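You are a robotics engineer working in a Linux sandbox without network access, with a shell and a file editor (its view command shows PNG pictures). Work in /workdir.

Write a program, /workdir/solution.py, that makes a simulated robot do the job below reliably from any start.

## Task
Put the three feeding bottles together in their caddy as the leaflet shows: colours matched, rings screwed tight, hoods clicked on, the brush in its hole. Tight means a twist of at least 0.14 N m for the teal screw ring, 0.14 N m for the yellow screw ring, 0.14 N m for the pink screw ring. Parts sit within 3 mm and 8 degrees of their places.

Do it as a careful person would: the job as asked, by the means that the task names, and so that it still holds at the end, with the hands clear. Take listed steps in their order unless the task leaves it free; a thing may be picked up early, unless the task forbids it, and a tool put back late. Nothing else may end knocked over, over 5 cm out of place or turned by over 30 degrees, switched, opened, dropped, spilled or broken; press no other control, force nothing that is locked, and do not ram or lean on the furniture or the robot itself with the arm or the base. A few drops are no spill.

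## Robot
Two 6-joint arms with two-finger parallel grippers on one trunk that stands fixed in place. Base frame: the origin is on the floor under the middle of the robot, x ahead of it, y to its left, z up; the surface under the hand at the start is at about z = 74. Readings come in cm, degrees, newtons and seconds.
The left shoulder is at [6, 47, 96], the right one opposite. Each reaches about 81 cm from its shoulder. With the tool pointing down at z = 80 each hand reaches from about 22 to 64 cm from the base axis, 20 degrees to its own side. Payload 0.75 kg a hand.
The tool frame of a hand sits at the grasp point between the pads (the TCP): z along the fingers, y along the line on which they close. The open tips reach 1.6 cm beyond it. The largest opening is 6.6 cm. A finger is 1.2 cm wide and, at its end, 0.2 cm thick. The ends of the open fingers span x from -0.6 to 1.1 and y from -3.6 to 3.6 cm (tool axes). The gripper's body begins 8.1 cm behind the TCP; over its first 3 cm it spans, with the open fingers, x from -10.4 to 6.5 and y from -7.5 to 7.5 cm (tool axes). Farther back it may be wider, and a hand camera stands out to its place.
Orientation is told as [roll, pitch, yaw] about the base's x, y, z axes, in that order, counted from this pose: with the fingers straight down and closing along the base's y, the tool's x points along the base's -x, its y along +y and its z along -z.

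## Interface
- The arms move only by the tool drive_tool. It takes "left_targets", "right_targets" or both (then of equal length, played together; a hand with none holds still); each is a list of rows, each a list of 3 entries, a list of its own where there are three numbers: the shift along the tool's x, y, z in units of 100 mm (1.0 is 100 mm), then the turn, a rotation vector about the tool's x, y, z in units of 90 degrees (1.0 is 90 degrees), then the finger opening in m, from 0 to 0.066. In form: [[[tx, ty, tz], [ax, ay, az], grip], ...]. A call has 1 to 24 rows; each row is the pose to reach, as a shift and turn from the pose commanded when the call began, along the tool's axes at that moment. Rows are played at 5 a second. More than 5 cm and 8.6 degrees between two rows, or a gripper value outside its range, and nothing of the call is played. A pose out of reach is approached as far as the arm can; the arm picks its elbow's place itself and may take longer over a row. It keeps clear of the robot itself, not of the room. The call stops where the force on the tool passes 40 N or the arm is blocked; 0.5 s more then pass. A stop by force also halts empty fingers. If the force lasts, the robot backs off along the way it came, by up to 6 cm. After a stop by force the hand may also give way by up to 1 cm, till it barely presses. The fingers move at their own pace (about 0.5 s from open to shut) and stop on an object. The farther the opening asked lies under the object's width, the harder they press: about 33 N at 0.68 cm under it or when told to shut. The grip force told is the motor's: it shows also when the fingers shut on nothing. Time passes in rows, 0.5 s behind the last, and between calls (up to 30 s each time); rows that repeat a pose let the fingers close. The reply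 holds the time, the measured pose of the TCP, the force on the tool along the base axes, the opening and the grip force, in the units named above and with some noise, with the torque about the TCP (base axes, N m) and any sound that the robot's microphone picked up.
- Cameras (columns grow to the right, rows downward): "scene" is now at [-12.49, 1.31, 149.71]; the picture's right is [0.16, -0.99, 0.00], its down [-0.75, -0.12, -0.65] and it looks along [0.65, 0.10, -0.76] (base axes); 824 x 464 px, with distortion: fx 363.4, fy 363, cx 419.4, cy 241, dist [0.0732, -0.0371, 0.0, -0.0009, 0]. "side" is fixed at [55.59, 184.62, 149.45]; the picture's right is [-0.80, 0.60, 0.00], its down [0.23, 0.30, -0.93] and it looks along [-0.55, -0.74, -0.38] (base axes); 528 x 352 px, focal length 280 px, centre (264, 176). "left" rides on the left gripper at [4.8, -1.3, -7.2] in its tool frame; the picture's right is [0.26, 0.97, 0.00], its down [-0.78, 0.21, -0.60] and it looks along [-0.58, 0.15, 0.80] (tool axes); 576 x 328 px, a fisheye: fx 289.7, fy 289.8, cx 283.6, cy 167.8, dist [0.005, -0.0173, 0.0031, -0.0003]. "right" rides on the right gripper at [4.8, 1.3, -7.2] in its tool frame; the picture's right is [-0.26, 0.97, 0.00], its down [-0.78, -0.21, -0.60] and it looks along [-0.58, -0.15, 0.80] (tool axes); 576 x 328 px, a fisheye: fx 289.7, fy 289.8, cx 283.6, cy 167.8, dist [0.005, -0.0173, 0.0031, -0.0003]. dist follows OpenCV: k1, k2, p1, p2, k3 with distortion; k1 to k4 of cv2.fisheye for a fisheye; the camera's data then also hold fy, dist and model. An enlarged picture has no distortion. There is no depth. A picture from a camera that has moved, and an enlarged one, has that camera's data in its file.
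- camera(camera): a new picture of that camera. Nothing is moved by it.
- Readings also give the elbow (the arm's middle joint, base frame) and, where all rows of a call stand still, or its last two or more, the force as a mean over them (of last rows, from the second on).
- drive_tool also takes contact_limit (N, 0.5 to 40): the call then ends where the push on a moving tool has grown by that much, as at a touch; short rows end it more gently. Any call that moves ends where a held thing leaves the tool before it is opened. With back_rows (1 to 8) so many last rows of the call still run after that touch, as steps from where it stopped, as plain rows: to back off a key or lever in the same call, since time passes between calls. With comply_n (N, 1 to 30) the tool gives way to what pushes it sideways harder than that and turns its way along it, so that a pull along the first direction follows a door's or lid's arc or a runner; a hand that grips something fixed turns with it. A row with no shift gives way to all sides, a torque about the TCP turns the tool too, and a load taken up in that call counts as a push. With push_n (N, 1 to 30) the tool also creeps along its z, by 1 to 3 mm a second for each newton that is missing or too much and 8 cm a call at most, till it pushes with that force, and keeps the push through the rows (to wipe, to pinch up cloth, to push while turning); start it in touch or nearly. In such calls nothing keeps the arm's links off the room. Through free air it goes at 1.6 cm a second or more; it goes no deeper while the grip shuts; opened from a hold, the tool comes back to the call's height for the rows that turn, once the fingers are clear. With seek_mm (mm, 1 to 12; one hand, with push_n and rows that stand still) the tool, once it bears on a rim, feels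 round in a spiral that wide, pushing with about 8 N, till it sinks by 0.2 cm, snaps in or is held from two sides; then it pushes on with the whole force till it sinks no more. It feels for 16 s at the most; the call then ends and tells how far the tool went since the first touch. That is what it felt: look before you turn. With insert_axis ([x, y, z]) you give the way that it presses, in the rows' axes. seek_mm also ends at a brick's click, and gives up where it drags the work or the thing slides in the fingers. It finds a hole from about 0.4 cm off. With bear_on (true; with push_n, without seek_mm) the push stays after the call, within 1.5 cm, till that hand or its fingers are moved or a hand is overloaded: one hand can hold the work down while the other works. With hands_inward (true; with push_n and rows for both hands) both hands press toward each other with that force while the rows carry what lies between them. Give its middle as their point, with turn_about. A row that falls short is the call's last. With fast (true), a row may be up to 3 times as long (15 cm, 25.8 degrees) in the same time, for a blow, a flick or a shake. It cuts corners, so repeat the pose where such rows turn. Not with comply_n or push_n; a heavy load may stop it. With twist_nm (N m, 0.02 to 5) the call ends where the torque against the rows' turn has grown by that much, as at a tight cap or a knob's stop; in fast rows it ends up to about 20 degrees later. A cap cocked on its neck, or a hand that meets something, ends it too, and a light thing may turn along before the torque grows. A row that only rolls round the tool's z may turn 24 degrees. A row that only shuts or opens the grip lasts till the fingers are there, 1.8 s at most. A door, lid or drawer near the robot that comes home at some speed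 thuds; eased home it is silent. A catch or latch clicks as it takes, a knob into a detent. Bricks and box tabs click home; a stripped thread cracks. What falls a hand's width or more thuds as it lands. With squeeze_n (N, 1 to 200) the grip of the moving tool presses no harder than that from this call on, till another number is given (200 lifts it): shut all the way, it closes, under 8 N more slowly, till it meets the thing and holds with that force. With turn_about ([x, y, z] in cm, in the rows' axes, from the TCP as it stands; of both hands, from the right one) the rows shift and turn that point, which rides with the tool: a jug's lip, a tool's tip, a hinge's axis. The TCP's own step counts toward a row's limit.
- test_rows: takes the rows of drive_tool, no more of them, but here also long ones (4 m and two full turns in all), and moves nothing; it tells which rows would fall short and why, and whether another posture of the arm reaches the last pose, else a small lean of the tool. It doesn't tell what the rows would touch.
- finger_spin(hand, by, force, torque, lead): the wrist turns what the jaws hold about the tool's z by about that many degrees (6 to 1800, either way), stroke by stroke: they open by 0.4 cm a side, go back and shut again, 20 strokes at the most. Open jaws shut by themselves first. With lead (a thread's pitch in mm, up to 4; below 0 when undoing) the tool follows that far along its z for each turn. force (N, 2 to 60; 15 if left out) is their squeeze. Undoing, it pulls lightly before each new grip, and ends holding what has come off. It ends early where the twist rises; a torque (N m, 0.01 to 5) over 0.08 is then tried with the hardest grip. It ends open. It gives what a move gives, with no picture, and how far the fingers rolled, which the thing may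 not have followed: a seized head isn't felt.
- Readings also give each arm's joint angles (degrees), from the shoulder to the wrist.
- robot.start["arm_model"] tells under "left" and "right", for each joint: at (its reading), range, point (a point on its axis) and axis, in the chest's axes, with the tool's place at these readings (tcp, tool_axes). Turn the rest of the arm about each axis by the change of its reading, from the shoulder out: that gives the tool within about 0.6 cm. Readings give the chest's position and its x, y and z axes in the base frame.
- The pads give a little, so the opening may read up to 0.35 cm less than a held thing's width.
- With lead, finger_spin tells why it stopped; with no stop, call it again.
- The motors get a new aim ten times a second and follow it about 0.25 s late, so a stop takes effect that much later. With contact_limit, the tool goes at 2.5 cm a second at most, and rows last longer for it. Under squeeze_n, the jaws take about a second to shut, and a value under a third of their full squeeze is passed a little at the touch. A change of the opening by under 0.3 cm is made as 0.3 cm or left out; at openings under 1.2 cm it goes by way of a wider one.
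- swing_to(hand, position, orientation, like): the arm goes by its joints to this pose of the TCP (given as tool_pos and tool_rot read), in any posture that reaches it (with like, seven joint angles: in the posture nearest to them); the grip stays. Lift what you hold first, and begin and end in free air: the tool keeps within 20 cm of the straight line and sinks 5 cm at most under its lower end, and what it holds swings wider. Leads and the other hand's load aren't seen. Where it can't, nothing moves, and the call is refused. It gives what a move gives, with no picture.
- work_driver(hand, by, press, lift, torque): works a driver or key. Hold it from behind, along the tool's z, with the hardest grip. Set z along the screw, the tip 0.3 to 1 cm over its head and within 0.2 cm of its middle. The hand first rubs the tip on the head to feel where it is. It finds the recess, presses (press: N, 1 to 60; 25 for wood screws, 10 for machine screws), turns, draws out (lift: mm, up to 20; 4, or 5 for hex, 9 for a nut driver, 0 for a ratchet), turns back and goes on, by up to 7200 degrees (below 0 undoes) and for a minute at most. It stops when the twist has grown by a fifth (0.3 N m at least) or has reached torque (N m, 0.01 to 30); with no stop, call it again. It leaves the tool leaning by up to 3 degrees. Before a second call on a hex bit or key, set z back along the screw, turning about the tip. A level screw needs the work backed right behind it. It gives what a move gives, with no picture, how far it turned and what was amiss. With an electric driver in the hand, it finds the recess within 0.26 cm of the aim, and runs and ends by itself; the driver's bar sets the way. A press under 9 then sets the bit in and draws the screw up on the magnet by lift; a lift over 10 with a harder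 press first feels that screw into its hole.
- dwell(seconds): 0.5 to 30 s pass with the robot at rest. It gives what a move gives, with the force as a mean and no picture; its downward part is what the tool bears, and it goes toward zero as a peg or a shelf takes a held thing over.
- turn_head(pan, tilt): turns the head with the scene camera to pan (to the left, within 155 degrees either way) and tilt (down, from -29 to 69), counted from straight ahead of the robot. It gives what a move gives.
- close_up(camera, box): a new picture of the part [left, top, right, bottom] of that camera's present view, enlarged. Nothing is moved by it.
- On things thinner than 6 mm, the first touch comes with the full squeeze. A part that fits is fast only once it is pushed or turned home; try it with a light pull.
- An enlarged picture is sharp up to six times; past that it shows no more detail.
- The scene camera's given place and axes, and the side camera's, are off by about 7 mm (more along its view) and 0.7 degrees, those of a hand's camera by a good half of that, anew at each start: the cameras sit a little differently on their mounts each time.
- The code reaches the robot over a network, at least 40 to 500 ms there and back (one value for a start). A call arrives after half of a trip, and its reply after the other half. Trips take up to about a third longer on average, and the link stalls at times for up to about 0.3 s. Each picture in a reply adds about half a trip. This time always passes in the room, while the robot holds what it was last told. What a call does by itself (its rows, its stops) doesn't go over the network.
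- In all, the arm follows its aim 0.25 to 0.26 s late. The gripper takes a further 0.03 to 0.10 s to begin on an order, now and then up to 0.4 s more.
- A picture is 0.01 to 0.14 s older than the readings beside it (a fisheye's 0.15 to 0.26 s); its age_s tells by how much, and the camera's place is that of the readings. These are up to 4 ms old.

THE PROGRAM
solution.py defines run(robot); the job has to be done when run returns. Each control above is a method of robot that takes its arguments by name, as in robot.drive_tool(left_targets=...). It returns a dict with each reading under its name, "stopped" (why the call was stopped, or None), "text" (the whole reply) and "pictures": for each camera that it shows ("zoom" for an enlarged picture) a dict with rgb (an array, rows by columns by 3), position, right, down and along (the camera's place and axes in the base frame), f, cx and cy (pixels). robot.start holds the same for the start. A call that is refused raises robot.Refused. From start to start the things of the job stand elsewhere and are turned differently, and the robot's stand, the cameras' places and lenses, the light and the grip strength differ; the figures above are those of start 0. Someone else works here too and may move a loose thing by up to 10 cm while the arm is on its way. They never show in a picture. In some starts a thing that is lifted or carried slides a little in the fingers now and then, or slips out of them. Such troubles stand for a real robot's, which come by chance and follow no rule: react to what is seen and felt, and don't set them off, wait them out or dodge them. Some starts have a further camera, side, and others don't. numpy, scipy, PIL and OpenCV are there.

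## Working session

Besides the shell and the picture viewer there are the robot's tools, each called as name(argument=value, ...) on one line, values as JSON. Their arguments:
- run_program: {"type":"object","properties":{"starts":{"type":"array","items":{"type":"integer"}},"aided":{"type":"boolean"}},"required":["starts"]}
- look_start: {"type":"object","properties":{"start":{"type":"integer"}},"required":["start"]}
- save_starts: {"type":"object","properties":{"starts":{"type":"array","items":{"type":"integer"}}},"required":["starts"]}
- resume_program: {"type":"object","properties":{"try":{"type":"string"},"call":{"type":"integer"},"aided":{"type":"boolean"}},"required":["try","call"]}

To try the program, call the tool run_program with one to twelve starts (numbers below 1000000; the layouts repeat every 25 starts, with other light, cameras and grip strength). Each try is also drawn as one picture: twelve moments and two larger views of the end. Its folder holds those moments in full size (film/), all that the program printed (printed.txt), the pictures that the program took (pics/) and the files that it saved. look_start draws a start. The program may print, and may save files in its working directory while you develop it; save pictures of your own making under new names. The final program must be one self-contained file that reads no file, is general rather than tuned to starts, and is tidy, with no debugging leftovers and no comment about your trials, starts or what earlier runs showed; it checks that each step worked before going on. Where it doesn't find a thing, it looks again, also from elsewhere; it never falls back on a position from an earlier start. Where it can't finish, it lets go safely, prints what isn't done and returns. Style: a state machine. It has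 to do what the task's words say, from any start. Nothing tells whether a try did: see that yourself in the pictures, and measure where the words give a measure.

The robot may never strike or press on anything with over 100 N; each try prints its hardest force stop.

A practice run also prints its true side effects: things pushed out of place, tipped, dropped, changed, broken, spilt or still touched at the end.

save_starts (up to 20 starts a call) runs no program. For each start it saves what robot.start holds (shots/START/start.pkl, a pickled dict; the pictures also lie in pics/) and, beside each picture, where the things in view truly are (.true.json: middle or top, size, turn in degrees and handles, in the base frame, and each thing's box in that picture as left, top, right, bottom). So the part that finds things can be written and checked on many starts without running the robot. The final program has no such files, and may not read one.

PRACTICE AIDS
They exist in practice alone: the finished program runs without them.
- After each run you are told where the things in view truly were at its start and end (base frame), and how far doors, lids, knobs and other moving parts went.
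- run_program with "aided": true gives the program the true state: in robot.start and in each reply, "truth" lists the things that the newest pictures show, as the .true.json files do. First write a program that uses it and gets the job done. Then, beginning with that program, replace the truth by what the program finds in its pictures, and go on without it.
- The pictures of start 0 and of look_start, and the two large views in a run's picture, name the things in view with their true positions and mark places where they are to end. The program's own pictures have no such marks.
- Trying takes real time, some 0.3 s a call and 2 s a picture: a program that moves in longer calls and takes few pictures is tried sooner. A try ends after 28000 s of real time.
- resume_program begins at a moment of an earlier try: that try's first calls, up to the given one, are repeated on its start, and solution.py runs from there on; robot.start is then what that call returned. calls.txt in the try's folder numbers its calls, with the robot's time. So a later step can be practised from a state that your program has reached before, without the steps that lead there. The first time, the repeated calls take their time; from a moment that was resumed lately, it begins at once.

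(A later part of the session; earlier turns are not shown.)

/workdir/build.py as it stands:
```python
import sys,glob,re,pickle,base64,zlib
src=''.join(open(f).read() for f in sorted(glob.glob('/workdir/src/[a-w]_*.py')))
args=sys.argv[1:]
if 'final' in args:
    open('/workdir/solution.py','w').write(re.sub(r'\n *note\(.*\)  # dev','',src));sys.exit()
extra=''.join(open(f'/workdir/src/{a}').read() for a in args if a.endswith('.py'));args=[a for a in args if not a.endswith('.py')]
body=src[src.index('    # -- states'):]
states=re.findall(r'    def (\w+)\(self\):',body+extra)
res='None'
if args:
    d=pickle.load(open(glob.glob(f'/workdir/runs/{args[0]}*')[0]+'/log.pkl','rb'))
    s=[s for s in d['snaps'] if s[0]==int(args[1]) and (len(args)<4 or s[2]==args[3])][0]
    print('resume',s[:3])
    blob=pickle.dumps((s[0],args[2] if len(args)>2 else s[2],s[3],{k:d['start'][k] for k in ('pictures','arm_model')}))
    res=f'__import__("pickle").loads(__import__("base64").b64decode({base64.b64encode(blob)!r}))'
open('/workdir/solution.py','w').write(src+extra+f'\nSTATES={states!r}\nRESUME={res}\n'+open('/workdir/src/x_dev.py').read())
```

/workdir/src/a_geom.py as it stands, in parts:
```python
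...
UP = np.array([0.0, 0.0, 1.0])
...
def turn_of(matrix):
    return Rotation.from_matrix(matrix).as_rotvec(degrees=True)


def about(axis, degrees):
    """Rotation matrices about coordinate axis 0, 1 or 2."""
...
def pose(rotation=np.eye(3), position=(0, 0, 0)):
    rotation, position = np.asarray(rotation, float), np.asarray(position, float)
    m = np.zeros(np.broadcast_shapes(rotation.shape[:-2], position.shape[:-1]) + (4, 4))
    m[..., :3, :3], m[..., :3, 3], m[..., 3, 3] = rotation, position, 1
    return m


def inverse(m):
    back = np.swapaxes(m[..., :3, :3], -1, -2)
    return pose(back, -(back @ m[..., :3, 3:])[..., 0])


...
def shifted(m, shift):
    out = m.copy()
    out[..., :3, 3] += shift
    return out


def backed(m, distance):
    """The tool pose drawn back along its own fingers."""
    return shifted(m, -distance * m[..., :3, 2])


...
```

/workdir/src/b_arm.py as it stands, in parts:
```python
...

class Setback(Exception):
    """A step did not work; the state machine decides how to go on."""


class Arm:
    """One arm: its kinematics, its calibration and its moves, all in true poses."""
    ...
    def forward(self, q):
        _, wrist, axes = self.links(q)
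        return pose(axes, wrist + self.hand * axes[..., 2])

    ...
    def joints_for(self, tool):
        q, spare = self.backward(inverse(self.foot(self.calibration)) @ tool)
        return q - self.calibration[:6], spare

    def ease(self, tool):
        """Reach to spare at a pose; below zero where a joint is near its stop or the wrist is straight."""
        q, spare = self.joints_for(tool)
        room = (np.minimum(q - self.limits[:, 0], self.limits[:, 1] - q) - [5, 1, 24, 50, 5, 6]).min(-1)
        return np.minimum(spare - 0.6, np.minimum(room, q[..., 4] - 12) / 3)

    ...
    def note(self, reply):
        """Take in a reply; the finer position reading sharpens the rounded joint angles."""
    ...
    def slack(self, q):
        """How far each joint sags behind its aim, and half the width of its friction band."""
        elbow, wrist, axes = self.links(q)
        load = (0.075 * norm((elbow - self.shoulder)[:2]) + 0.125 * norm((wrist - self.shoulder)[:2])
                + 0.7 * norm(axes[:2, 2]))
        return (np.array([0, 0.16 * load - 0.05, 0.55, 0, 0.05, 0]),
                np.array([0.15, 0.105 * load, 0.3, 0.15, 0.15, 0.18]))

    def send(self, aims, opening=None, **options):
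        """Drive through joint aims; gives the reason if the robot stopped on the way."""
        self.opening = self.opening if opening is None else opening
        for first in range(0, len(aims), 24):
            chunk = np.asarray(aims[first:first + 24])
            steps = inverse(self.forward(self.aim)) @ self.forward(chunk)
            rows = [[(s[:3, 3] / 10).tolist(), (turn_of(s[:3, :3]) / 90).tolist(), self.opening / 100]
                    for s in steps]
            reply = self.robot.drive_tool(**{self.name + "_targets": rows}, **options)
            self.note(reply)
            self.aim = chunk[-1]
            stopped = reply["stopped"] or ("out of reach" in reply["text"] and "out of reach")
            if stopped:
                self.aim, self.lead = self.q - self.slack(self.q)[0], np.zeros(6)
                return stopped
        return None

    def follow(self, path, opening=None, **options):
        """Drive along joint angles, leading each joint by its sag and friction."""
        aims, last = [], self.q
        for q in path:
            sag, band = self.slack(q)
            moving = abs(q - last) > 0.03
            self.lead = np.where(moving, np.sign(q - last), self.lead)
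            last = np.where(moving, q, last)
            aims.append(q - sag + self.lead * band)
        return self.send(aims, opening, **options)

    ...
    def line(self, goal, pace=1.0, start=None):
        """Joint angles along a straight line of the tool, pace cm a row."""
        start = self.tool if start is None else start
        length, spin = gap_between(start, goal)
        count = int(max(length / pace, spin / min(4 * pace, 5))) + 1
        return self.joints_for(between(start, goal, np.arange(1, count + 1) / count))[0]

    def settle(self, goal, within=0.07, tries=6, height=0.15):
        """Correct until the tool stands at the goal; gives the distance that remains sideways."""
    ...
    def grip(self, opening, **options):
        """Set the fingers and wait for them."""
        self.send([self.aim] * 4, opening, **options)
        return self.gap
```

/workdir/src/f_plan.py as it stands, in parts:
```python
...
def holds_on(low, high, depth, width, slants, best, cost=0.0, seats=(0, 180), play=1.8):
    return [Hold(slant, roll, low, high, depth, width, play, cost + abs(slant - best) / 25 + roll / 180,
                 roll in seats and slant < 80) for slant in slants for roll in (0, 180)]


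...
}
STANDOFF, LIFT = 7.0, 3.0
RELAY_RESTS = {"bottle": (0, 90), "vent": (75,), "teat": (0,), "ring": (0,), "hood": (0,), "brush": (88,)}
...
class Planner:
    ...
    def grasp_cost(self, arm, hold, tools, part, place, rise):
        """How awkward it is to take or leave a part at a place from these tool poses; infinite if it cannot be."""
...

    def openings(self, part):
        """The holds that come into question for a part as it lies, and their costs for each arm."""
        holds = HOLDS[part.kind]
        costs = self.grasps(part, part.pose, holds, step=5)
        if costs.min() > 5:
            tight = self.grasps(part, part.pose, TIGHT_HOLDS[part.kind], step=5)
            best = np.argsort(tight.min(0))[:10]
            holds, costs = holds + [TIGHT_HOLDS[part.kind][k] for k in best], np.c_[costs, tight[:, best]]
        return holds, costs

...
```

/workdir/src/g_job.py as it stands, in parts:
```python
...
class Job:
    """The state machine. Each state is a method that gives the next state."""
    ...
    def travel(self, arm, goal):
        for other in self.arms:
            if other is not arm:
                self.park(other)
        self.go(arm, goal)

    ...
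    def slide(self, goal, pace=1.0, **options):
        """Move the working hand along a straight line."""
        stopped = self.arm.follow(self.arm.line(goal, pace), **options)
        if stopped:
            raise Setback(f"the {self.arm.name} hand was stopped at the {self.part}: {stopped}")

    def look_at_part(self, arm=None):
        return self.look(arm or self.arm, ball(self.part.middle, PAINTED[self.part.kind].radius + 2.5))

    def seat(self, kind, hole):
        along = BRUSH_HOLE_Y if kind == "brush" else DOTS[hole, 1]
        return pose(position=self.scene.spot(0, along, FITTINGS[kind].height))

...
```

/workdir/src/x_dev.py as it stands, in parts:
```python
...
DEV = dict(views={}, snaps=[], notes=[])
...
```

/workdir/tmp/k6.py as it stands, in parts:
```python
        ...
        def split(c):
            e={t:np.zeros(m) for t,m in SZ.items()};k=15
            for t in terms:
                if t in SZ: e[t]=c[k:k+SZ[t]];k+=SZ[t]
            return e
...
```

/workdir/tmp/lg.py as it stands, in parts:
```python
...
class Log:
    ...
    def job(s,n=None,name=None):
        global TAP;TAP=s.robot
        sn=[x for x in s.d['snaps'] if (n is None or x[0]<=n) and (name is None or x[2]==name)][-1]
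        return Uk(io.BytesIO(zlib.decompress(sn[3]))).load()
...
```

```bash
cd /workdir && python3 - <<'EOF'
p='src/f_plan.py';s=open(p).read()
s=s.replace('''    def openings(self, part):''','''    def stroke(self, ring):
        """The best arm and hold for turning a ring, and the tool poses of its longest clockwise stroke."""
        around = ring.pose @ pose(about(2, -np.arange(0, 360, STROKE_STEP)))
        best, most = None, 0
        for arm, hold in itertools.product(self.arms, TURNING_HOLDS):
            tools = around @ hold.tool
            fine = (self.grasp_cost(arm, hold, tools, ring, ring.pose, -1.5) < 3) & (arm.ease(tools) > 0.5)
            fine &= abs(arm.joints_for(tools)[0][:, 4]) > 25
            runs = np.cumprod([np.roll(fine, -k) for k in range(LONGEST_STROKE // STROKE_STEP + 1)], 0).sum(0)
            firsts = np.flatnonzero(runs == runs.max())
            merit = STROKE_STEP * (runs.max() - 1) - hold.slant - hold.roll / 9
            note(arm.name, hold.slant, hold.roll, runs.max() * STROKE_STEP)  # dev
            if runs.max() > 6 and (best is None or merit > most):
                best, most = (arm, hold, np.roll(tools, -firsts[len(firsts) // 2], 0)[:runs.max()]), merit
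        if best is None:
            raise Setback(f"there is no room to turn the {ring}")
        return best

    def openings(self, part):''')
s=s.replace('''STANDOFF, LIFT''','''TURNING_HOLDS = holds_on(0.35, 2.0, 1.1, 5.16, range(0, 75, 10), 0, play=1.0)
STROKE_STEP, LONGEST_STROKE = 5, 120
STANDOFF, LIFT''')
open(p,'w').write(s)
EOF
cat > src/x_screw.py <<'EOF'

def tr(arm, name):
    t = [t for t in arm.reply['truth'] if t['name'] == name]
    return t and (t[0]['centre'], t[0]['yaw'], t[0]['tilt'])
def rep(self, tag, st=None):
    a = self.arm; r = a.reply; c = self.part.paint
    extra = [l for l in r['text'].split('\n') if ':' not in l[:26] and l.strip() and 'joints allow' not in l] + [str(r[k]) for k in r if 'sound' in k or 'heard' in k]
    note(tag, tr(a, c + ' screw ring'), tr(a, c + ' feeding bottle')[1:], 'gap', a.gap, 'F', r[a.name + '_contact_force'], 'T', r[a.name + '_torque'], 'tool', (a.tool @ inverse(self.hold.tool))[:3, 3] - self.part.pose[:3, 3], st or '', extra)
class X(Job):
    def screw(self):
        ring = self.part
        self.arm, self.hold, tools = self.planner.stroke(ring)
        arm = self.arm; note('stroke', arm.name, self.hold.slant, self.hold.roll, len(tools) * 5)
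        arm.opening = self.hold.opening
        self.travel(arm, backed(tools[0], STANDOFF))
        self.slide(tools[0]); drop = 0
        for k in range(16):
            T = shifted(tools, -drop * UP)
            arm.settle(T[0], 0.1, 3)
            arm.grip(0, squeeze_n=12); rep(self, 'shut')
            st = arm.follow(arm.joints_for(shifted(T, -0.3 * UP))[0]); rep(self, 'turned', st)
            drop = min(drop + 0.07, 1.1)
            arm.grip(self.hold.opening)
            arm.follow(arm.joints_for(shifted(tools, -drop * UP)[::-1])[0])
        self.slide(backed(arm.tool, STANDOFF)); self.look_at_part()
Job.screw = X.screw
EOF
python3 build.py x_screw.py 011_start0 483 screw end
```

```text
resume (483, 854.5, 'end')
```

resume_program(try="011_start0", call=483, aided=true)

```text
start 0: the program ran to its end; ended at 1145 s after 118 calls; force stops 0; side effects: none; picture: runs/012_start0/film.png
truly, at the start (base frame, cm): teal feeding bottle middle [40.5, 35.3, 80.4], turned 12.0 degrees; vent tube middle [32.1, 26.1, 76.3], turned -54.0 degrees; bottle teat middle [27.5, 2.9, 77.0], turned 100.0 degrees; yellow feeding bottle middle [57.8, 29.1, 80.4], turned -167.0 degrees; vent tube middle [56.0, 38.3, 77.7], turned -57.0 degrees; bottle teat middle [33.8, 34.8, 77.0], turned -97.0 degrees; pink feeding bottle middle [46.3, 20.1, 80.4], turned 60.0 degrees; vent tube middle [59.6, 8.9, 75.7], turned 51.0 degrees; bottle teat middle [39.0, -1.7, 77.0], turned 107.0 degrees; teat brush middle [33.5, -13.0, 80.9], turned -90.0 degrees; teal screw ring middle [49.7, -21.0, 76.3], turned 115.0 degrees; teal teat hood middle [42.5, -31.8, 77.1], turned -55.0 degrees; yellow screw ring middle [28.1, -20.2, 76.3], turned 105.0 degrees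; yellow teat hood middle [49.4, -41.9, 76.1], turned 116.0 degrees; pink screw ring middle [39.6, -23.1, 76.3], turned -112.0 degrees; pink teat hood middle [56.7, -32.9, 77.1], turned 59.0 degrees
truly, at the end (base frame, cm): teal feeding bottle middle [48.7, 10.2, 81.1], turned 13.0 degrees; vent tube middle [48.6, 1.7, 84.0], turned 55.0 degrees; bottle teat middle [48.7, 10.1, 88.8], turned 129.0 degrees; yellow feeding bottle middle [48.6, 1.7, 81.1], turned 154.0 degrees; vent tube middle [48.7, -6.7, 84.0], turned 13.0 degrees; bottle teat middle [48.7, -6.6, 88.8], turned -38.0 degrees; pink feeding bottle middle [48.7, -6.7, 81.1], turned 41.0 degrees; vent tube middle [48.7, 10.1, 84.0], turned -141.0 degrees; bottle teat middle [48.6, 2.7, 89.3], turned 113.0 degrees; teat brush middle [33.5, -13.0, 80.9], turned -90.0 degrees; teal screw ring middle [48.7, 10.2, 86.7], turned -44.0 degrees; teal teat hood middle [42.5, -31.8, 77.1], turned -56.0 degrees; yellow screw ring middle [28.1, -20.2, 76.3], turned 105.0 degrees; yellow teat hood middle [49.4, -41.9, 76.1], turned 116.0 degrees; pink screw ring middle [39.6, -23.1, 76.3], turned -113.0 degrees; pink teat hood middle [56.7, -32.9, 77.1], turned 59.0 degrees
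calls 601 time 1145 cpu 1 views 1
```

```bash
cd /workdir && grep -v STATE runs/012_start0/notes.txt | cut -c1-250 | awk 'NR<=32{printf "%s ", $3 $4 "/" $5 ":" $6; next} NR==33{print ""} {print}'
```

```text
left0/0:125 left0/180:125 left10/0:125 left10/180:90 left20/0:125 left20/180:90 left30/0:125 left30/180:85 left40/0:70 left40/180:70 left50/0:60 left50/180:60 left60/0:70 left60/180:70 left70/0:60 left70/180:35 right0/0:0 right0/180:0 right10/0:0 right10/180:0 right20/0:0 right20/180:0 right30/0:0 right30/180:0 right40/0:30 right40/180:5 right50/0:15 right50/180:15 right60/0:15 right60/180:15 right70/0:10 right70/180:10 
[483 0s] stroke left 0 0 125
[488 871s] shut ([48.6, 10.2, 87.3], 73.0, 0) (146.0, 0) gap 5.03 F [-9.5, 8.3, 0.5] T [-0.22, -0.18, 0.03] tool [-0.12  0.01 -0.27]  []
[490 877s] turned ([48.5, 10.3, 87.3], -47.0, 0) (41.0, 0) gap 5.03 F [-8.5, 7.4, 0.4] T [-0.12, -0.15, 0.0] tool [-0.02  0.01 -0.3 ]  []
[496 889s] shut ([48.6, 10.3, 87.3], -47.0, 0) (41.0, 0) gap 5.11 F [6.6, -7.1, 0.0] T [0.12, 0.09, -0.03] tool [-0.08 -0.01 -0.06]  []
[498 895s] turned ([48.8, 10.3, 87.2], -167.0, 1) (10.0, 1) gap 5.11 F [1.7, -1.0, 5.2] T [0.13, 0.29, 0.02] tool [ 0.17 -0.01 -0.17]  []
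[502 905s] shut ([48.6, 10.4, 87.2], -168.0, 0) (9.0, 0) gap 5.03 F [6.4, -6.3, -0.2] T [0.15, 0.07, -0.01] tool [ 0.02 -0.08  0.04]  []
[504 911s] turned ([48.8, 10.3, 87.1], 72.0, 1) (3.0, 1) gap 5.03 F [-6.5, 6.4, 2.4] T [0.06, -0.02, 0.03] tool [ 0.01 -0.04 -0.1 ]  []
[509 922s] shut ([48.7, 10.3, 87.1], 72.0, 0) (3.0, 0) gap 5.07 F [10.1, -9.7, -0.1] T [0.11, 0.09, -0.03] tool [ 0.05 -0.06 -0.08]  []
[511 928s] turned ([48.7, 10.3, 87.0], -48.0, 0) (-20.0, 0) gap 5.03 F [-6.6, 6.2, 2.1] T [0.02, -0.09, 0.07] tool [ 0.05 -0.04 -0.21]  []
[518 941s] shut ([48.7, 10.3, 87.0], -48.0, 0) (-20.0, 0) gap 5.11 F [-4.3, 4.0, 0.7] T [0.06, -0.06, 0.03] tool [ 0.09 -0.04 -0.16]  []
[520 947s] turned ([48.7, 10.2, 86.9], -167.0, 0) (-22.0, 0) gap 5.11 F [-4.5, 5.8, 3.7] T [0.09, 0.07, 0.01] tool [ 0.09 -0.08 -0.28]  []
[525 958s] shut ([48.7, 10.2, 87.0], -167.0, 0) (-22.0, 0) gap 5.07 F [6.4, -3.6, -0.1] T [0.01, -0.06, -0.04] tool [ 0.06 -0.02 -0.21]  []
[527 965s] turned ([48.7, 10.2, 86.9], 73.0, 0) (-72.0, 0) gap 5.07 F [-9.7, 8.5, 1.3] T [-0.06, -0.15, 0.03] tool [ 0.07 -0.12 -0.34]  []
[532 975s] shut ([48.7, 10.2, 86.9], 73.0, 0) (-72.0, 0) gap 5.03 F [9.4, -8.5, 0.2] T [0.13, 0.08, -0.02] tool [ 0.02  0.01 -0.52]  []
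[534 982s] turned ([48.6, 10.3, 86.9], -47.0, 0) (177.0, 0) gap 5.03 F [-1.7, 1.9, 2.4] T [0.12, 0.02, 0.04] tool [ 0.06 -0.05 -0.57]  []
[538 992s] shut ([48.7, 10.3, 86.9], -47.0, 0) (177.0, 0) gap 5.11 F [5.2, -4.3, 0.0] T [0.03, -0.04, -0.05] tool [ 0.09 -0.03 -0.28]  []
[540 998s] turned ([48.8, 10.3, 86.8], -166.0, 1) (172.0, 1) gap 5.11 F [3.0, -2.6, 6.0] T [0.19, 0.21, 0.03] tool [ 0.16 -0.06 -0.44]  []
[544 1008s] shut ([48.7, 10.3, 86.8], -167.0, 0) (172.0, 0) gap 5.07 F [0.6, 1.2, 1.1] T [-0.12, -0.21, -0.05] tool [ 0.02  0.01 -0.37]  []
[546 1014s] turned ([48.8, 10.4, 86.7], 74.0, 0) (125.0, 0) gap 5.07 F [-2.9, 4.3, 2.2] T [0.09, 0.03, 0.01] tool [ 0.16  0.04 -0.48]  []
[551 1025s] shut ([48.6, 10.3, 86.7], 74.0, 0) (125.0, 0) gap 5.03 F [7.5, -6.6, -0.2] T [0.02, 0.02, -0.05] tool [-0.   -0.01 -0.65]  []
[553 1031s] turned ([48.6, 10.2, 86.7], -46.0, 0) (6.0, 0) gap 5.03 F [-3.5, 3.4, 2.6] T [0.15, 0.14, 0.08] tool [-0.03 -0.09 -0.69]  []
[559 1043s] shut ([48.7, 10.3, 86.7], -46.0, 0) (6.0, 0) gap 5.11 F [4.5, -4.0, -0.6] T [0.0, -0.11, -0.03] tool [ 0.03  0.11 -0.87]  []
[561 1049s] turned ([48.6, 10.3, 86.7], -166.0, 0) (-114.0, 0) gap 5.11 F [-9.4, 8.8, 0.0] T [-0.15, -0.21, 0.02] tool [ 0.1   0.01 -0.93]  []
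[567 1061s] shut ([48.6, 10.4, 86.7], -166.0, 0) (-114.0, 0) gap 5.07 F [12.0, -11.4, -1.0] T [0.22, 0.18, 0.04] tool [ 0.05 -0.01 -0.92]  []
[569 1067s] turned ([48.8, 10.2, 86.7], 74.0, 1) (129.0, 1) gap 5.07 F [-1.5, 0.0, 2.0] T [0.03, 0.15, 0.08] tool [ 0.1  -0.07 -0.93]  []
[573 1077s] shut ([48.7, 10.3, 86.7], 74.0, 0) (128.0, 0) gap 5.03 F [7.2, -5.9, 0.3] T [0.03, -0.01, 0.02] tool [ 0.03 -0.05 -0.62]  []
[575 1083s] turned ([48.8, 10.3, 86.7], -46.0, 1) (11.0, 1) gap 5.03 F [-8.4, 8.3, 3.1] T [0.07, 0.03, 0.1] tool [ 0.13 -0.03 -0.7 ]  []
[580 1094s] shut ([48.7, 10.3, 86.7], -45.0, 0) (11.0, 0) gap 5.11 F [0.8, -0.9, 0.5] T [-0.08, -0.14, -0.07] tool [ 0.02  0.02 -0.88]  []
[582 1100s] turned ([48.7, 10.3, 86.7], -164.0, 0) (-108.0, 0) gap 5.11 F [-4.2, 3.3, 3.1] T [0.06, 0.01, 0.04] tool [ 0.13  0.02 -0.95]  []
[586 1110s] shut ([48.7, 10.3, 86.7], -165.0, 0) (-108.0, 0) gap 5.07 F [7.9, -7.5, -1.0] T [0.02, 0.04, -0.02] tool [ 0.06 -0.04 -0.84]  []
[588 1116s] turned ([48.8, 10.3, 86.7], 76.0, 1) (133.0, 1) gap 5.07 F [-7.1, 6.2, 3.9] T [0.12, 0.09, 0.07] tool [ 0.11 -0.02 -0.9 ]  []
[593 1127s] shut ([48.6, 10.3, 86.7], 76.0, 0) (132.0, 0) gap 5.0 F [7.8, -6.9, -1.4] T [0.06, 0.02, -0.04] tool [ 0.03 -0.02 -0.95]  []
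[595 1134s] turned ([48.7, 10.2, 86.7], -44.0, 0) (13.0, 0) gap 5.0 F [-3.0, 2.3, 4.0] T [0.22, 0.14, 0.06] tool [ 0.04 -0.15 -0.98]  []
```

```bash
cd /workdir && cat >> src/x_dev.py <<'EOF'
_send = Arm.send
def _logged(self, aims, opening=None, **o):
    r = _send(self, aims, opening, **o)
    DEV.setdefault('aims', []).append((TAP.n, self.name, np.array(aims[-1]), self.q.copy(), r))
    return r
Arm.send = _logged
EOF
cat > src/x_screw.py <<'EOF'

def tr(arm, name):
    t = [t for t in arm.reply['truth'] if t['name'] == name]
    return t and (t[0]['centre'], t[0]['yaw'], t[0]['tilt'])
def rep(self, tag, st=None):
    a = self.arm; r = a.reply; c = self.part.paint
    extra = [l for l in r['text'].split('\n') if ':' not in l[:26] and l.strip() and 'joints allow' not in l] + [str(r[k]) for k in r if 'sound' in k or 'heard' in k]
    R, B = tr(a, c + ' screw ring'), tr(a, c + ' feeding bottle')
    note(tag, R, B[1:], 'rel', (R[1] - B[1]) % 360, 'gap', a.gap, 'F', r[a.name + '_contact_force'], 'T', r[a.name + '_torque'], 'tool', (a.tool @ inverse(self.hold.tool))[:3, 3] - self.part.pose[:3, 3], st or '', extra or '')
class X(Job):
    def screw(self):
        ring = self.part
        ring.pose = shifted(self.seat('ring', ring.hole), -0.6 * UP)
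        self.arm, self.hold, tools = self.planner.stroke(ring)
        arm = self.arm; note('stroke', arm.name, self.hold.slant, self.hold.roll, len(tools) * 5)
        arm.opening = self.hold.opening
        self.travel(arm, backed(tools[0], STANDOFF))
        self.slide(tools[0]); tools = tools[:13]
        for push in (1, 2, 3, 4, 5):
            arm.settle(tools[0], 0.1, 3)
            arm.grip(0, squeeze_n=200); rep(self, 'shut')
            T = shifted(tools, -push * UP)
            st = arm.follow(arm.line(T[0], 0.5, tools[0])); rep(self, f'pushed {push}', st)
            for k in range(1, 13, 4):
                st = arm.follow(arm.joints_for(T[k:k + 4])[0]); rep(self, ' turned', st)
            st = arm.follow(arm.line(tools[-1], 0.5, T[-1])); rep(self, 'eased', st)
            arm.grip(self.hold.opening)
            arm.follow(arm.joints_for(tools[::-1])[0])
        self.slide(backed(arm.tool, STANDOFF)); self.look_at_part()
Job.screw = X.screw
EOF
sed -i '/note(arm.name, hold.slant, hold.roll, runs.max/d' src/f_plan.py
python3 build.py x_screw.py 012_start0 601 screw end
```

```text
resume (601, 1144.8, 'end')
```

resume_program(try="012_start0", call=601, aided=true)

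```text
start 0: the program ran to its end; ended at 1229 s after 47 calls; force stops 0; side effects: none; picture: runs/013_start0/film.png
truly, at the start (base frame, cm): teal feeding bottle middle [40.5, 35.3, 80.4], turned 12.0 degrees; vent tube middle [32.1, 26.1, 76.3], turned -54.0 degrees; bottle teat middle [27.5, 2.9, 77.0], turned 100.0 degrees; yellow feeding bottle middle [57.8, 29.1, 80.4], turned -167.0 degrees; vent tube middle [56.0, 38.3, 77.7], turned -57.0 degrees; bottle teat middle [33.8, 34.8, 77.0], turned -97.0 degrees; pink feeding bottle middle [46.3, 20.1, 80.4], turned 60.0 degrees; vent tube middle [59.6, 8.9, 75.7], turned 51.0 degrees; bottle teat middle [39.0, -1.7, 77.0], turned 107.0 degrees; teat brush middle [33.5, -13.0, 80.9], turned -90.0 degrees; teal screw ring middle [49.7, -21.0, 76.3], turned 115.0 degrees; teal teat hood middle [42.5, -31.8, 77.1], turned -55.0 degrees; yellow screw ring middle [28.1, -20.2, 76.3], turned 105.0 degrees; yellow teat hood middle [49.4, -41.9, 76.1], turned 116.0 degrees; pink screw ring middle [39.6, -23.1, 76.3], turned -112.0 degrees; pink teat hood middle [56.7, -32.9, 77.1], turned 59.0 degrees
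truly, at the end (base frame, cm): teal feeding bottle middle [49.0, 12.1, 81.7], turned 147.0 degrees; vent tube middle [49.0, 2.6, 84.0], turned 56.0 degrees; bottle teat middle [49.3, 13.6, 89.2], turned -100.0 degrees; yellow feeding bottle middle [49.1, 2.7, 81.1], turned 155.0 degrees; vent tube middle [49.3, -5.8, 84.0], turned 14.0 degrees; bottle teat middle [49.3, -5.7, 88.8], turned -37.0 degrees; pink feeding bottle middle [49.3, -5.8, 81.1], turned 42.0 degrees; vent tube middle [49.1, 12.7, 84.6], turned -7.0 degrees; bottle teat middle [48.9, 3.5, 89.3], turned 113.0 degrees; teat brush middle [33.5, -13.0, 80.9], turned -90.0 degrees; teal screw ring middle [49.1, 13.2, 87.2], turned 73.0 degrees; teal teat hood middle [42.5, -31.8, 77.1], turned -56.0 degrees; yellow screw ring middle [28.1, -20.2, 76.3], turned 105.0 degrees; yellow teat hood middle [49.4, -41.9, 76.1], turned 116.0 degrees; pink screw ring middle [39.6, -23.1, 76.3], turned -113.0 degrees; pink teat hood middle [56.7, -32.9, 77.1], turned 59.0 degrees
calls 648 time 1229 cpu 1 views 1
```

```bash
cd /workdir && grep -v STATE runs/013_start0/notes.txt | cut -c1-250
```

```text
[601 0s] stroke left 0 0 125
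[604 1150s] shut ([48.7, 10.2, 86.7], -44.0, 0) (13.0, 0) rel 303.0 gap 5.03 F [-1.2, 1.4, 5.8] T [0.03, 0.14, 0.02] tool [-0.02 -0.05  0.04]  
[605 1152s] pushed 1 ([48.8, 10.1, 86.7], -44.0, 1) (12.0, 1) rel 304.0 gap 5.03 F [1.2, -1.3, 16.2] T [0.1, 0.54, -0.1] tool [ 0.12 -0.16  0.02]  
[606 1153s]  turned ([48.7, 10.0, 86.7], -62.0, 1) (5.0, 1) rel 293.0 gap 5.03 F [-9.0, 7.6, 9.4] T [-0.25, 0.33, 0.26] tool [ 0.15 -0.18  0.05]  
[607 1154s]  turned ([48.7, 10.0, 86.7], -82.0, 1) (-15.0, 1) rel 293.0 gap 5.03 F [-7.8, 7.2, 8.5] T [-0.23, 0.37, 0.21] tool [ 0.15 -0.2   0.02]  
[608 1156s]  turned ([48.8, 10.1, 86.7], -102.0, 0) (-35.0, 0) rel 293.0 gap 5.03 F [0.5, -1.9, 12.0] T [0.34, 0.62, 0.19] tool [ 0.22 -0.1  -0.01]  
[609 1157s] eased ([48.7, 10.1, 87.2], -103.0, 0) (-37.0, 0) rel 294.0 gap 5.03 F [0.3, 0.1, -3.3] T [-0.18, -0.11, -0.04] tool [ 0.18 -0.1   0.58]  
[612 1164s] shut ([48.6, 10.1, 86.9], -103.0, 0) (-37.0, 0) rel 294.0 gap 5.0 F [9.0, -7.4, -0.4] T [0.19, 0.17, 0.01] tool [-0.06 -0.06  0.28]  
[613 1165s] pushed 2 ([48.9, 9.9, 86.7], -104.0, 1) (-37.0, 1) rel 293.0 gap 5.0 F [-2.3, 1.7, 23.8] T [0.2, 0.75, 0.03] tool [ 0.24 -0.27  0.01]  
[614 1166s]  turned ([48.8, 9.8, 86.8], -122.0, 2) (-48.0, 2) rel 286.0 gap 5.0 F [-13.3, 10.3, 19.0] T [-0.09, 0.57, 0.31] tool [ 0.22 -0.33  0.08]  
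[615 1168s]  turned ([48.7, 9.8, 86.8], -141.0, 2) (-68.0, 2) rel 287.0 gap 5.0 F [-5.1, 3.7, 21.2] T [0.21, 1.1, 0.35] tool [ 0.16 -0.32  0.06]  
[616 1169s]  turned ([48.8, 10.1, 86.7], -162.0, 1) (-88.0, 1) rel 286.0 gap 5.0 F [-13.3, 10.7, 17.8] T [0.02, 0.43, 0.33] tool [ 0.33 -0.16 -0.05]  
[617 1171s] eased ([48.7, 10.1, 87.2], -164.0, 1) (-90.0, 1) rel 286.0 gap 5.0 F [-0.5, -0.2, -4.6] T [-0.29, -0.2, 0.03] tool [ 0.14 -0.13  0.48]  
[620 1178s] shut ([48.7, 10.3, 86.7], -164.0, 0) (-91.0, 0) rel 287.0 gap 5.03 F [7.0, -5.1, -0.5] T [0.05, -0.05, -0.05] tool [ 0.08 -0.02  0.19]  
[621 1180s] pushed 3 ([49.0, 9.8, 86.8], -164.0, 3) (-91.0, 3) rel 287.0 gap 5.03 F [-3.6, 2.9, 27.3] T [0.18, 0.53, 0.06] tool [ 0.52 -0.59 -0.03]  
[622 1181s]  turned ([49.0, 9.6, 86.8], 178.0, 4) (-108.0, 4) rel 286.0 gap 5.03 F [-6.8, 4.5, 25.8] T [0.07, 0.64, 0.45] tool [ 0.4  -0.84 -0.06]  
[623 1182s]  turned ([49.0, 9.8, 86.7], 159.0, 3) (-128.0, 3) rel 287.0 gap 5.07 F [-13.5, 10.9, 21.8] T [-0.16, 0.32, 0.43] tool [ 0.33 -0.66 -0.27]  
[624 1184s]  turned ([49.0, 9.9, 86.7], 138.0, 2) (-148.0, 2) rel 286.0 gap 5.07 F [-11.8, 8.5, 22.7] T [0.04, 0.27, 0.4] tool [ 0.35 -0.52 -0.34]  
[625 1186s] eased ([48.9, 10.1, 87.7], 136.0, 3) (-151.0, 3) rel 287.0 gap 5.07 F [-2.5, 1.5, -5.0] T [-0.34, -0.29, 0.02] tool [ 0.13 -0.27  0.73]  
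[630 1194s] shut ([48.6, 10.4, 86.7], 136.0, 0) (-150.0, 0) rel 286.0 gap 5.03 F [2.4, -2.8, -0.3] T [-0.06, -0.12, 0.01] tool [ 0.01 -0.05  0.08]  
[631 1196s] pushed 4 ([49.0, 9.8, 86.8], 138.0, 4) (-148.0, 4) rel 286.0 gap 5.0 F [-4.4, 3.0, 27.9] T [0.12, 0.51, -0.07] tool [ 0.57 -0.87 -0.57]  
[632 1198s]  turned ([48.8, 9.9, 86.7], 127.0, 2) (-160.0, 2) rel 287.0 gap 4.88 F [-8.4, 4.8, 23.9] T [0.04, 0.4, 0.32] tool [ 0.28 -0.94 -1.13]  
[633 1199s]  turned ([48.8, 10.0, 86.7], 108.0, 2) (-179.0, 2) rel 287.0 gap 4.88 F [-11.1, 6.7, 23.7] T [-0.01, 0.52, 0.48] tool [ 0.07 -0.92 -1.18]  
[634 1200s]  turned ([48.8, 10.0, 86.7], 88.0, 2) (162.0, 2) rel 286.0 gap 4.88 F [-18.3, 12.4, 25.3] T [0.16, 0.45, 0.55] tool [-0.07 -0.8  -1.22]  
[635 1203s] eased ([48.8, 10.1, 88.1], 84.0, 3) (158.0, 3) rel 286.0 gap 4.88 F [0.6, -1.9, -5.8] T [-0.44, -0.12, 0.01] tool [-0.21 -0.62  0.27]  
[638 1210s] shut ([48.5, 10.5, 86.7], 85.0, 0) (158.0, 0) rel 287.0 gap 5.03 F [1.5, -0.6, 0.1] T [-0.08, -0.14, -0.02] tool [-0.08 -0.05  0.21]  
[639 1212s] pushed 5 ([49.1, 9.9, 86.8], 84.0, 4) (157.0, 4) rel 287.0 gap 5.0 F [-7.9, 3.7, 32.2] T [0.18, 0.56, 0.08] tool [ 0.74 -1.04 -0.75]  
[640 1214s]  turned ([48.6, 10.1, 86.7], 73.0, 1) (146.0, 1) rel 287.0 gap 4.62 F [-12.7, 8.0, 26.0] T [-0.14, 0.74, 0.42] tool [ 0.15 -1.55 -1.54]  
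[641 1216s]  turned ([48.7, 10.3, 86.7], 67.0, 0) (140.0, 0) rel 287.0 gap 4.29 F [-4.5, -3.0, 31.2] T [0.62, 1.09, 0.28] tool [-0.54 -2.   -1.71]  
[642 1218s]  turned ([49.1, 10.3, 86.7], 66.0, 2) (139.0, 2) rel 287.0 gap 3.63 F [-16.9, 6.6, 21.8] T [0.42, -0.14, 0.5] tool [-1.29 -2.34 -2.48]  
[643 1220s] eased ([50.7, 12.4, 87.0], 71.0, 14) (144.0, 14) rel 287.0 gap 0.0 F [5.1, -2.8, 1.0] T [0.09, 0.2, 0.02] tool [-0.68 -0.9  -1.19] stopped in row 9 (left hand): the held thing left the tool; the commanded pose is now the measured one ['st
```

```bash
cd /workdir/tmp && export OMP_NUM_THREADS=1 OPENBLAS_NUM_THREADS=1 && cat > t18.py <<'EOF'
from lg import *
L=Log(13,0);j=L.job();a=j.arms[0]
def jac(a,q):
    T=a.forward(q+np.r_[np.zeros((1,6)),.01*np.eye(6)])
    return np.c_[(T[1:,:3,3]-T[0,:3,3])/100/np.radians(.01),turn_of(T[1:,:3,:3]@T[0,:3,:3].T)/.01]
X=[];Y=[]
for n,h,aim,q,st in L.d['aims']:
    r=L.calls[n][3];w=np.r_[r['left_contact_force'],r['left_torque']];tau=-jac(a,q)@w;d=aim+a.slack(q)[0]-q
    if not st: X.append(d);Y.append(tau)
    print(n,d,tau,a.slack(q)[1][1].round(2),w[:3])
X=np.array(X);Y=np.array(Y)
for i in range(6):
    p=np.polyfit(X[:,i],Y[:,i],1);print(i,p,np.std(Y[:,i]-np.polyval(p,X[:,i])),Y[:,i].std())
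EOF
python3 t18.py
```

```text
602 [ 0.1   1.06 -0.96  0.25  0.82  0.08] [ 0.36 -1.31 -2.46  0.13 -1.94 -0.  ] 0.94 [-7.7  7.6 -2.3]
603 [-0.16  1.08  0.22 -0.03 -0.04 -0.16] [-0.17  1.49  0.86 -0.13 -0.03 -0.01] 0.94 [ 0.4 -0.8  2.9]
604 [-0.17  1.06  0.16  0.07  0.01 -0.16] [ 0.17  2.98  1.17  0.02 -0.46 -0.02] 0.94 [-1.2  1.4  5.8]
605 [-0.13  1.56  1.1  -0.32 -0.93  0.34] [-0.21  8.85  4.88 -0.15  0.    0.11] 0.94 [ 1.2 -1.3 16.2]
606 [-0.16  1.88 -0.05 -0.24 -0.03 -1.52] [ 0.15  4.19 -0.14 -0.45 -2.36 -0.27] 0.94 [-9.   7.6  9.4]
607 [-0.14  1.71  0.23 -0.33 -0.26 -1.46] [ 0.38  3.74 -0.15 -0.36 -2.18 -0.22] 0.94 [-7.8  7.2  8.5]
608 [-0.06  1.71  0.16 -0.23 -0.2  -1.27] [-0.44  6.27  3.37 -0.29 -0.27 -0.16] 0.95 [ 0.5 -1.9 12. ]
609 [ 0.19 -0.57  0.11 -0.15  0.01 -0.07] [ 0.11 -1.66 -0.76 -0.03  0.21  0.03] 0.95 [ 0.3  0.1 -3.3]
610 [ 0.17 -0.53  0.1  -0.12  0.02 -0.07] [ 0.19 -1.06  0.77  0.13  1.35  0.02] 0.95 [ 5.4 -4.2 -2.9]
611 [ 0.13 -0.67 -0.05 -0.03  0.17  0.1 ] [ 0.53 -1.63  0.05  0.11  1.01  0.02] 0.94 [ 3.8 -2.  -3.9]
612 [ 0.14 -0.68  0.34 -0.03 -0.33  0.1 ] [0.21 0.54 2.48 0.14 2.07 0.  ] 0.94 [ 9.  -7.4 -0.4]
613 [ 0.13  2.56  1.12 -0.23 -1.09 -0.26] [-0.1  12.54  5.88 -0.2  -1.02 -0.02] 0.94 [-2.3  1.7 23.8]
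614 [-0.12  2.54  0.69 -0.53 -0.92 -2.02] [-0.26  8.92  1.29 -0.6  -3.53 -0.32] 0.94 [-13.3  10.3  19. ]
615 [-0.12  2.63  0.49 -0.62 -0.86 -2.46] [ 0.03 10.51  3.97 -0.6  -2.01 -0.34] 0.94 [-5.1  3.7 21.2]
616 [ 0.09  2.35  0.82 -0.55 -1.07 -1.77] [-0.03  8.24  0.89 -0.37 -3.58 -0.33] 0.95 [-13.3  10.7  17.8]
617 [ 0.13 -0.51 -0.2  -0.13  0.33 -0.07] [-0.24 -2.29 -1.11 -0.22  0.26 -0.05] 0.95 [-0.5 -0.2 -4.6]
618 [ 0.12 -0.45 -0.13 -0.13  0.25  0.03] [ 0.13 -1.36 -0.56  0.07  0.25  0.  ] 0.95 [ 0.5 -0.1 -2.8]
619 [ 0.16 -0.66  0.04 -0.02  0.2  -0.  ] [-0.03  0.7   3.59  0.1   3.1  -0.01] 0.94 [ 12.5 -11.   -1. ]
620 [ 0.14 -0.62  0.05 -0.03  0.19 -0.  ] [0.38 0.48 1.97 0.26 1.72 0.05] 0.94 [ 7.  -5.1 -0.5]
621 [ 0.14  3.19  1.76 -0.13 -1.21 -0.46] [-0.05 14.64  6.78 -0.06 -1.05 -0.05] 0.94 [-3.6  2.9 27.3]
622 [-0.4   3.21  1.05 -0.52 -0.59 -2.92] [-0.2  13.49  5.47 -0.49 -1.76 -0.46] 0.94 [-6.8  4.5 25.8]
623 [-0.3   3.3   0.49 -0.54 -0.41 -2.65] [ 0.01 10.7   2.25 -0.44 -3.29 -0.45] 0.94 [-13.5  10.9  21.8]
624 [-0.2   3.11  0.74 -0.44 -0.8  -2.37] [-0.38 11.37  3.15 -0.36 -2.84 -0.4 ] 0.94 [-11.8   8.5  22.7]
625 [-0.31 -0.26 -0.18 -0.04  0.41 -0.27] [-0.27 -2.63 -1.77 -0.22 -0.17 -0.04] 0.95 [-2.5  1.5 -5. ]
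626 [-0.2  -0.21 -0.21 -0.01  0.41 -0.17] [-0.06 -0.14  1.55 -0.1   1.7  -0.03] 0.95 [ 6.  -5.4 -1.6]
627 [ 0.14 -0.62  0.02  0.17  0.17  0.1 ] [0.11 0.91 3.56 0.2  2.96 0.05] 0.94 [ 12.2 -10.3  -0.5]
628 [ 0.11 -0.57 -0.14  0.16  0.27 -0.  ] [-0.14  0.61  3.52  0.08  3.04  0.01] 0.94 [ 12.2 -11.   -1.2]
629 [-0.14 -0.51 -0.31  0.17  0.29 -0.  ] [-0.08 -2.45 -1.17 -0.    0.24 -0.01] 0.94 [ 0.  -0.2 -4.8]
630 [-0.14 -0.48 -0.28  0.07  0.31 -0.  ] [-0.29  0.29  0.95 -0.06  0.86 -0.01] 0.94 [ 2.4 -2.8 -0.3]
631 [-0.37  3.86  1.37 -0.33 -0.61  0.44] [-0.45 15.01  6.89 -0.15 -1.03  0.07] 0.94 [-4.4  3.  27.9]
632 [-0.52  3.23  0.9  -0.63 -0.62 -2.32] [-0.82 12.37  4.62 -0.54 -1.87 -0.32] 0.94 [-8.4  4.8 23.9]
633 [-0.56  3.38  0.53 -0.83 -0.69 -3.05] [-0.88 11.84  3.62 -0.79 -2.61 -0.49] 0.94 [-11.1   6.7  23.7]
634 [-0.6   3.27  0.67 -0.74 -1.29 -3.47] [-1.1  11.72  1.66 -0.75 -4.53 -0.54] 0.94 [-18.3  12.4  25.3]
635 [-0.63 -0.78 -0.1  -0.52  0.5   0.13] [-0.57 -2.76 -0.96 -0.48  0.69 -0.03] 0.95 [ 0.6 -1.9 -5.8]
636 [-0.08 -0.69  0.11 -0.04  0.12  0.13] [-0.64 -1.91 -0.24 -0.16  0.86  0.  ] 0.95 [ 2.  -3.2 -4.2]
637 [ 0.23 -0.63 -0.05 -0.13 -0.06  0.3 ] [ 0.27 -1.24 -0.34  0.02  0.44 -0.04] 0.94 [ 1.1 -0.4 -2.8]
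638 [ 0.09 -0.61  0.06  0.05 -0.1   0.1 ] [0.28 0.35 0.56 0.15 0.46 0.01] 0.94 [ 1.5 -0.6  0.1]
639 [-0.36  4.28  2.15 -0.43 -1.38 -0.46] [-1.33 17.16  7.41 -0.5  -1.59 -0.08] 0.94 [-7.9  3.7 32.2]
640 [-0.92  3.81  0.91 -1.03 -0.31 -3.32] [-1.07 12.92  3.78 -1.06 -2.94 -0.46] 0.94 [-12.7   8.   26. ]
641 [-1.67  3.46  1.28 -1.14 -1.08 -1.25] [-2.73 16.53  8.09 -1.18 -0.99 -0.26] 0.95 [-4.5 -3.  31.2]
642 [-2.47  3.03  0.62 -1.03 -0.82 -2.57] [-3.43 10.32  2.   -0.97 -3.27 -0.47] 0.95 [-16.9   6.6  21.8]
643 [-1.18 -1.34 -1.88 -0.44  2.5   0.23] [ 0.78  0.93  1.53  0.22  0.92 -0.01] 0.95 [ 5.1 -2.8  1. ]
644 [-0.04 -0.01 -0.32  0.09  0.43  0.  ] [-0.15  1.12  2.35  0.07  1.62  0.02] 0.95 [ 6.7 -6.4  0.7]
645 [-0.82 -0.57  0.05 -0.21  0.47  1.3 ] [-1.39 -0.31  0.36 -0.33  0.66  0.16] 0.94 [ 0.1 -3.  -1.3]
646 [ 0.02  0.94 -0.78  0.04  0.7   0.08] [-0.68 -0.06 -0.92 -0.22 -1.   -0.01] 0.94 [-4.7  2.6  0. ]
0 [ 1.39 -0.04] 0.2969911788326136 0.7533391820385401
1 [3.5  0.68] 1.9482350751111182 6.316503052798747
2 [3.43 0.89] 1.4548174293969076 2.5941156770652674
3 [0.95 0.  ] 0.125804630858246 0.3454312648005994
4 [ 1.99 -0.08] 1.4949762140577336 1.8943410346543685
5 [ 0.16 -0.  ] 0.03395932585029731 0.19062531765306598
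```

```bash
cd /workdir && python3 - <<'EOF'
p='src/b_arm.py';s=open(p).read()
s=s.replace('''

class Setback''','''JOINT_STIFFNESS = np.array([1.4, 4.6, 3.9, 0.95, 0.95, 0.17])  # N m a degree


class Setback''',1)
s=s.replace('''    def send(self, aims''','''    def wind_up(self, q, press):
        """How far the aims must lie beyond the joints for the tool to press straight down with a force."""
        heights = self.forward(q + np.r_[np.zeros((1, 6)), 0.01 * np.eye(6)])[:, 2, 3] / 100
        return -press * (heights[1:] - heights[0]) / math.radians(0.01) / JOINT_STIFFNESS

    def send(self, aims''')
s=s.replace('''    def follow(self, path, opening=None, **options):
        """Drive along joint angles, leading each joint by its sag and friction."""
        aims, last = [], self.q
        for q in path:
''','''    def follow(self, path, opening=None, press=0.0, **options):
        """Drive along joint angles, leading each joint by its sag and friction, and pressing down by so many N."""
        aims, last = [], self.q
        for q, force in zip(path, np.broadcast_to(press, len(path))):
''')
s=s.replace("aims.append(q - sag + self.lead * band)","aims.append(q - sag + self.lead * band + self.wind_up(q, force))")
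open(p,'w').write(s)
p='src/x_screw.py';s=open(p).read()
s=s[:s.index('class X')]+'''class X(Job):
    def screw(self):
        ring = self.part
        TURNING_HOLDS[:] = holds_on(0.35, 2.0, 1.1, 5.16, [50], 0, play=1.0)[:1]
        self.arm, self.hold, tools = self.planner.stroke(ring)
        arm = self.arm; note('stroke', arm.name, self.hold.slant, self.hold.roll, len(tools) * 5)
        arm.opening = self.hold.opening
        self.travel(arm, backed(tools[0], STANDOFF))
        self.slide(tools[0]); drop = 0
        for k in range(17):
            T = shifted(tools, -drop * UP); F = 10 if k < 3 else 16 if k < 15 else 20
            arm.settle(T[0], 0.1, 3)
            arm.grip(0, squeeze_n=200); rep(self, 'shut')
            q = arm.joints_for(T)[0]
            st = arm.follow([q[0]] * 3, press=np.linspace(F / 3, F, 3)); rep(self, ' pressed', st)
            st = arm.follow(q[1:], press=F); rep(self, ' turned', st)
            st = arm.follow([q[-1]] * 2, press=[F / 2, 2])
            drop = min(drop + 0.05, 0.6)
            arm.grip(self.hold.opening)
            arm.follow(arm.joints_for(shifted(tools, -drop * UP)[::-1])[0])
        self.slide(backed(arm.tool, STANDOFF)); self.look_at_part()
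Job.screw = X.screw
'''
open(p,'w').write(s)
EOF
python3 build.py x_screw.py 011_start0 483 screw end
```

```text
resume (483, 854.5, 'end')
```

resume_program(try="011_start0", call=483, aided=true)

```text
start 0: the program ran to its end; ended at 1066 s after 110 calls; force stops 0; side effects: none; picture: runs/014_start0/film.png
truly, at the start (base frame, cm): teal feeding bottle middle [40.5, 35.3, 80.4], turned 12.0 degrees; vent tube middle [32.1, 26.1, 76.3], turned -54.0 degrees; bottle teat middle [27.5, 2.9, 77.0], turned 100.0 degrees; yellow feeding bottle middle [57.8, 29.1, 80.4], turned -167.0 degrees; vent tube middle [56.0, 38.3, 77.7], turned -57.0 degrees; bottle teat middle [33.8, 34.8, 77.0], turned -97.0 degrees; pink feeding bottle middle [46.3, 20.1, 80.4], turned 60.0 degrees; vent tube middle [59.6, 8.9, 75.7], turned 51.0 degrees; bottle teat middle [39.0, -1.7, 77.0], turned 107.0 degrees; teat brush middle [33.5, -13.0, 80.9], turned -90.0 degrees; teal screw ring middle [49.7, -21.0, 76.3], turned 115.0 degrees; teal teat hood middle [42.5, -31.8, 77.1], turned -55.0 degrees; yellow screw ring middle [28.1, -20.2, 76.3], turned 105.0 degrees; yellow teat hood middle [49.4, -41.9, 76.1], turned 116.0 degrees; pink screw ring middle [39.6, -23.1, 76.3], turned -112.0 degrees; pink teat hood middle [56.7, -32.9, 77.1], turned 59.0 degrees
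truly, at the end (base frame, cm): teal feeding bottle middle [48.7, 10.4, 81.1], turned -74.0 degrees; vent tube middle [48.6, 1.7, 84.0], turned 55.0 degrees; bottle teat middle [48.7, 10.3, 88.8], turned 42.0 degrees; yellow feeding bottle middle [48.6, 1.7, 81.1], turned 154.0 degrees; vent tube middle [48.7, -6.7, 84.0], turned 13.0 degrees; bottle teat middle [48.7, -6.6, 88.8], turned -38.0 degrees; pink feeding bottle middle [48.7, -6.7, 81.1], turned 41.0 degrees; vent tube middle [48.7, 10.3, 84.0], turned 133.0 degrees; bottle teat middle [48.6, 2.7, 89.3], turned 113.0 degrees; teat brush middle [33.5, -13.0, 80.9], turned -90.0 degrees; teal screw ring middle [48.7, 10.4, 86.7], turned -142.0 degrees; teal teat hood middle [42.5, -31.8, 77.1], turned -56.0 degrees; yellow screw ring middle [28.1, -20.2, 76.3], turned 105.0 degrees; yellow teat hood middle [49.4, -41.9, 76.1], turned 116.0 degrees; pink screw ring middle [39.6, -23.1, 76.3], turned -113.0 degrees; pink teat hood middle [56.7, -32.9, 77.1], turned 59.0 degrees
calls 593 time 1066 cpu 1 views 1
```

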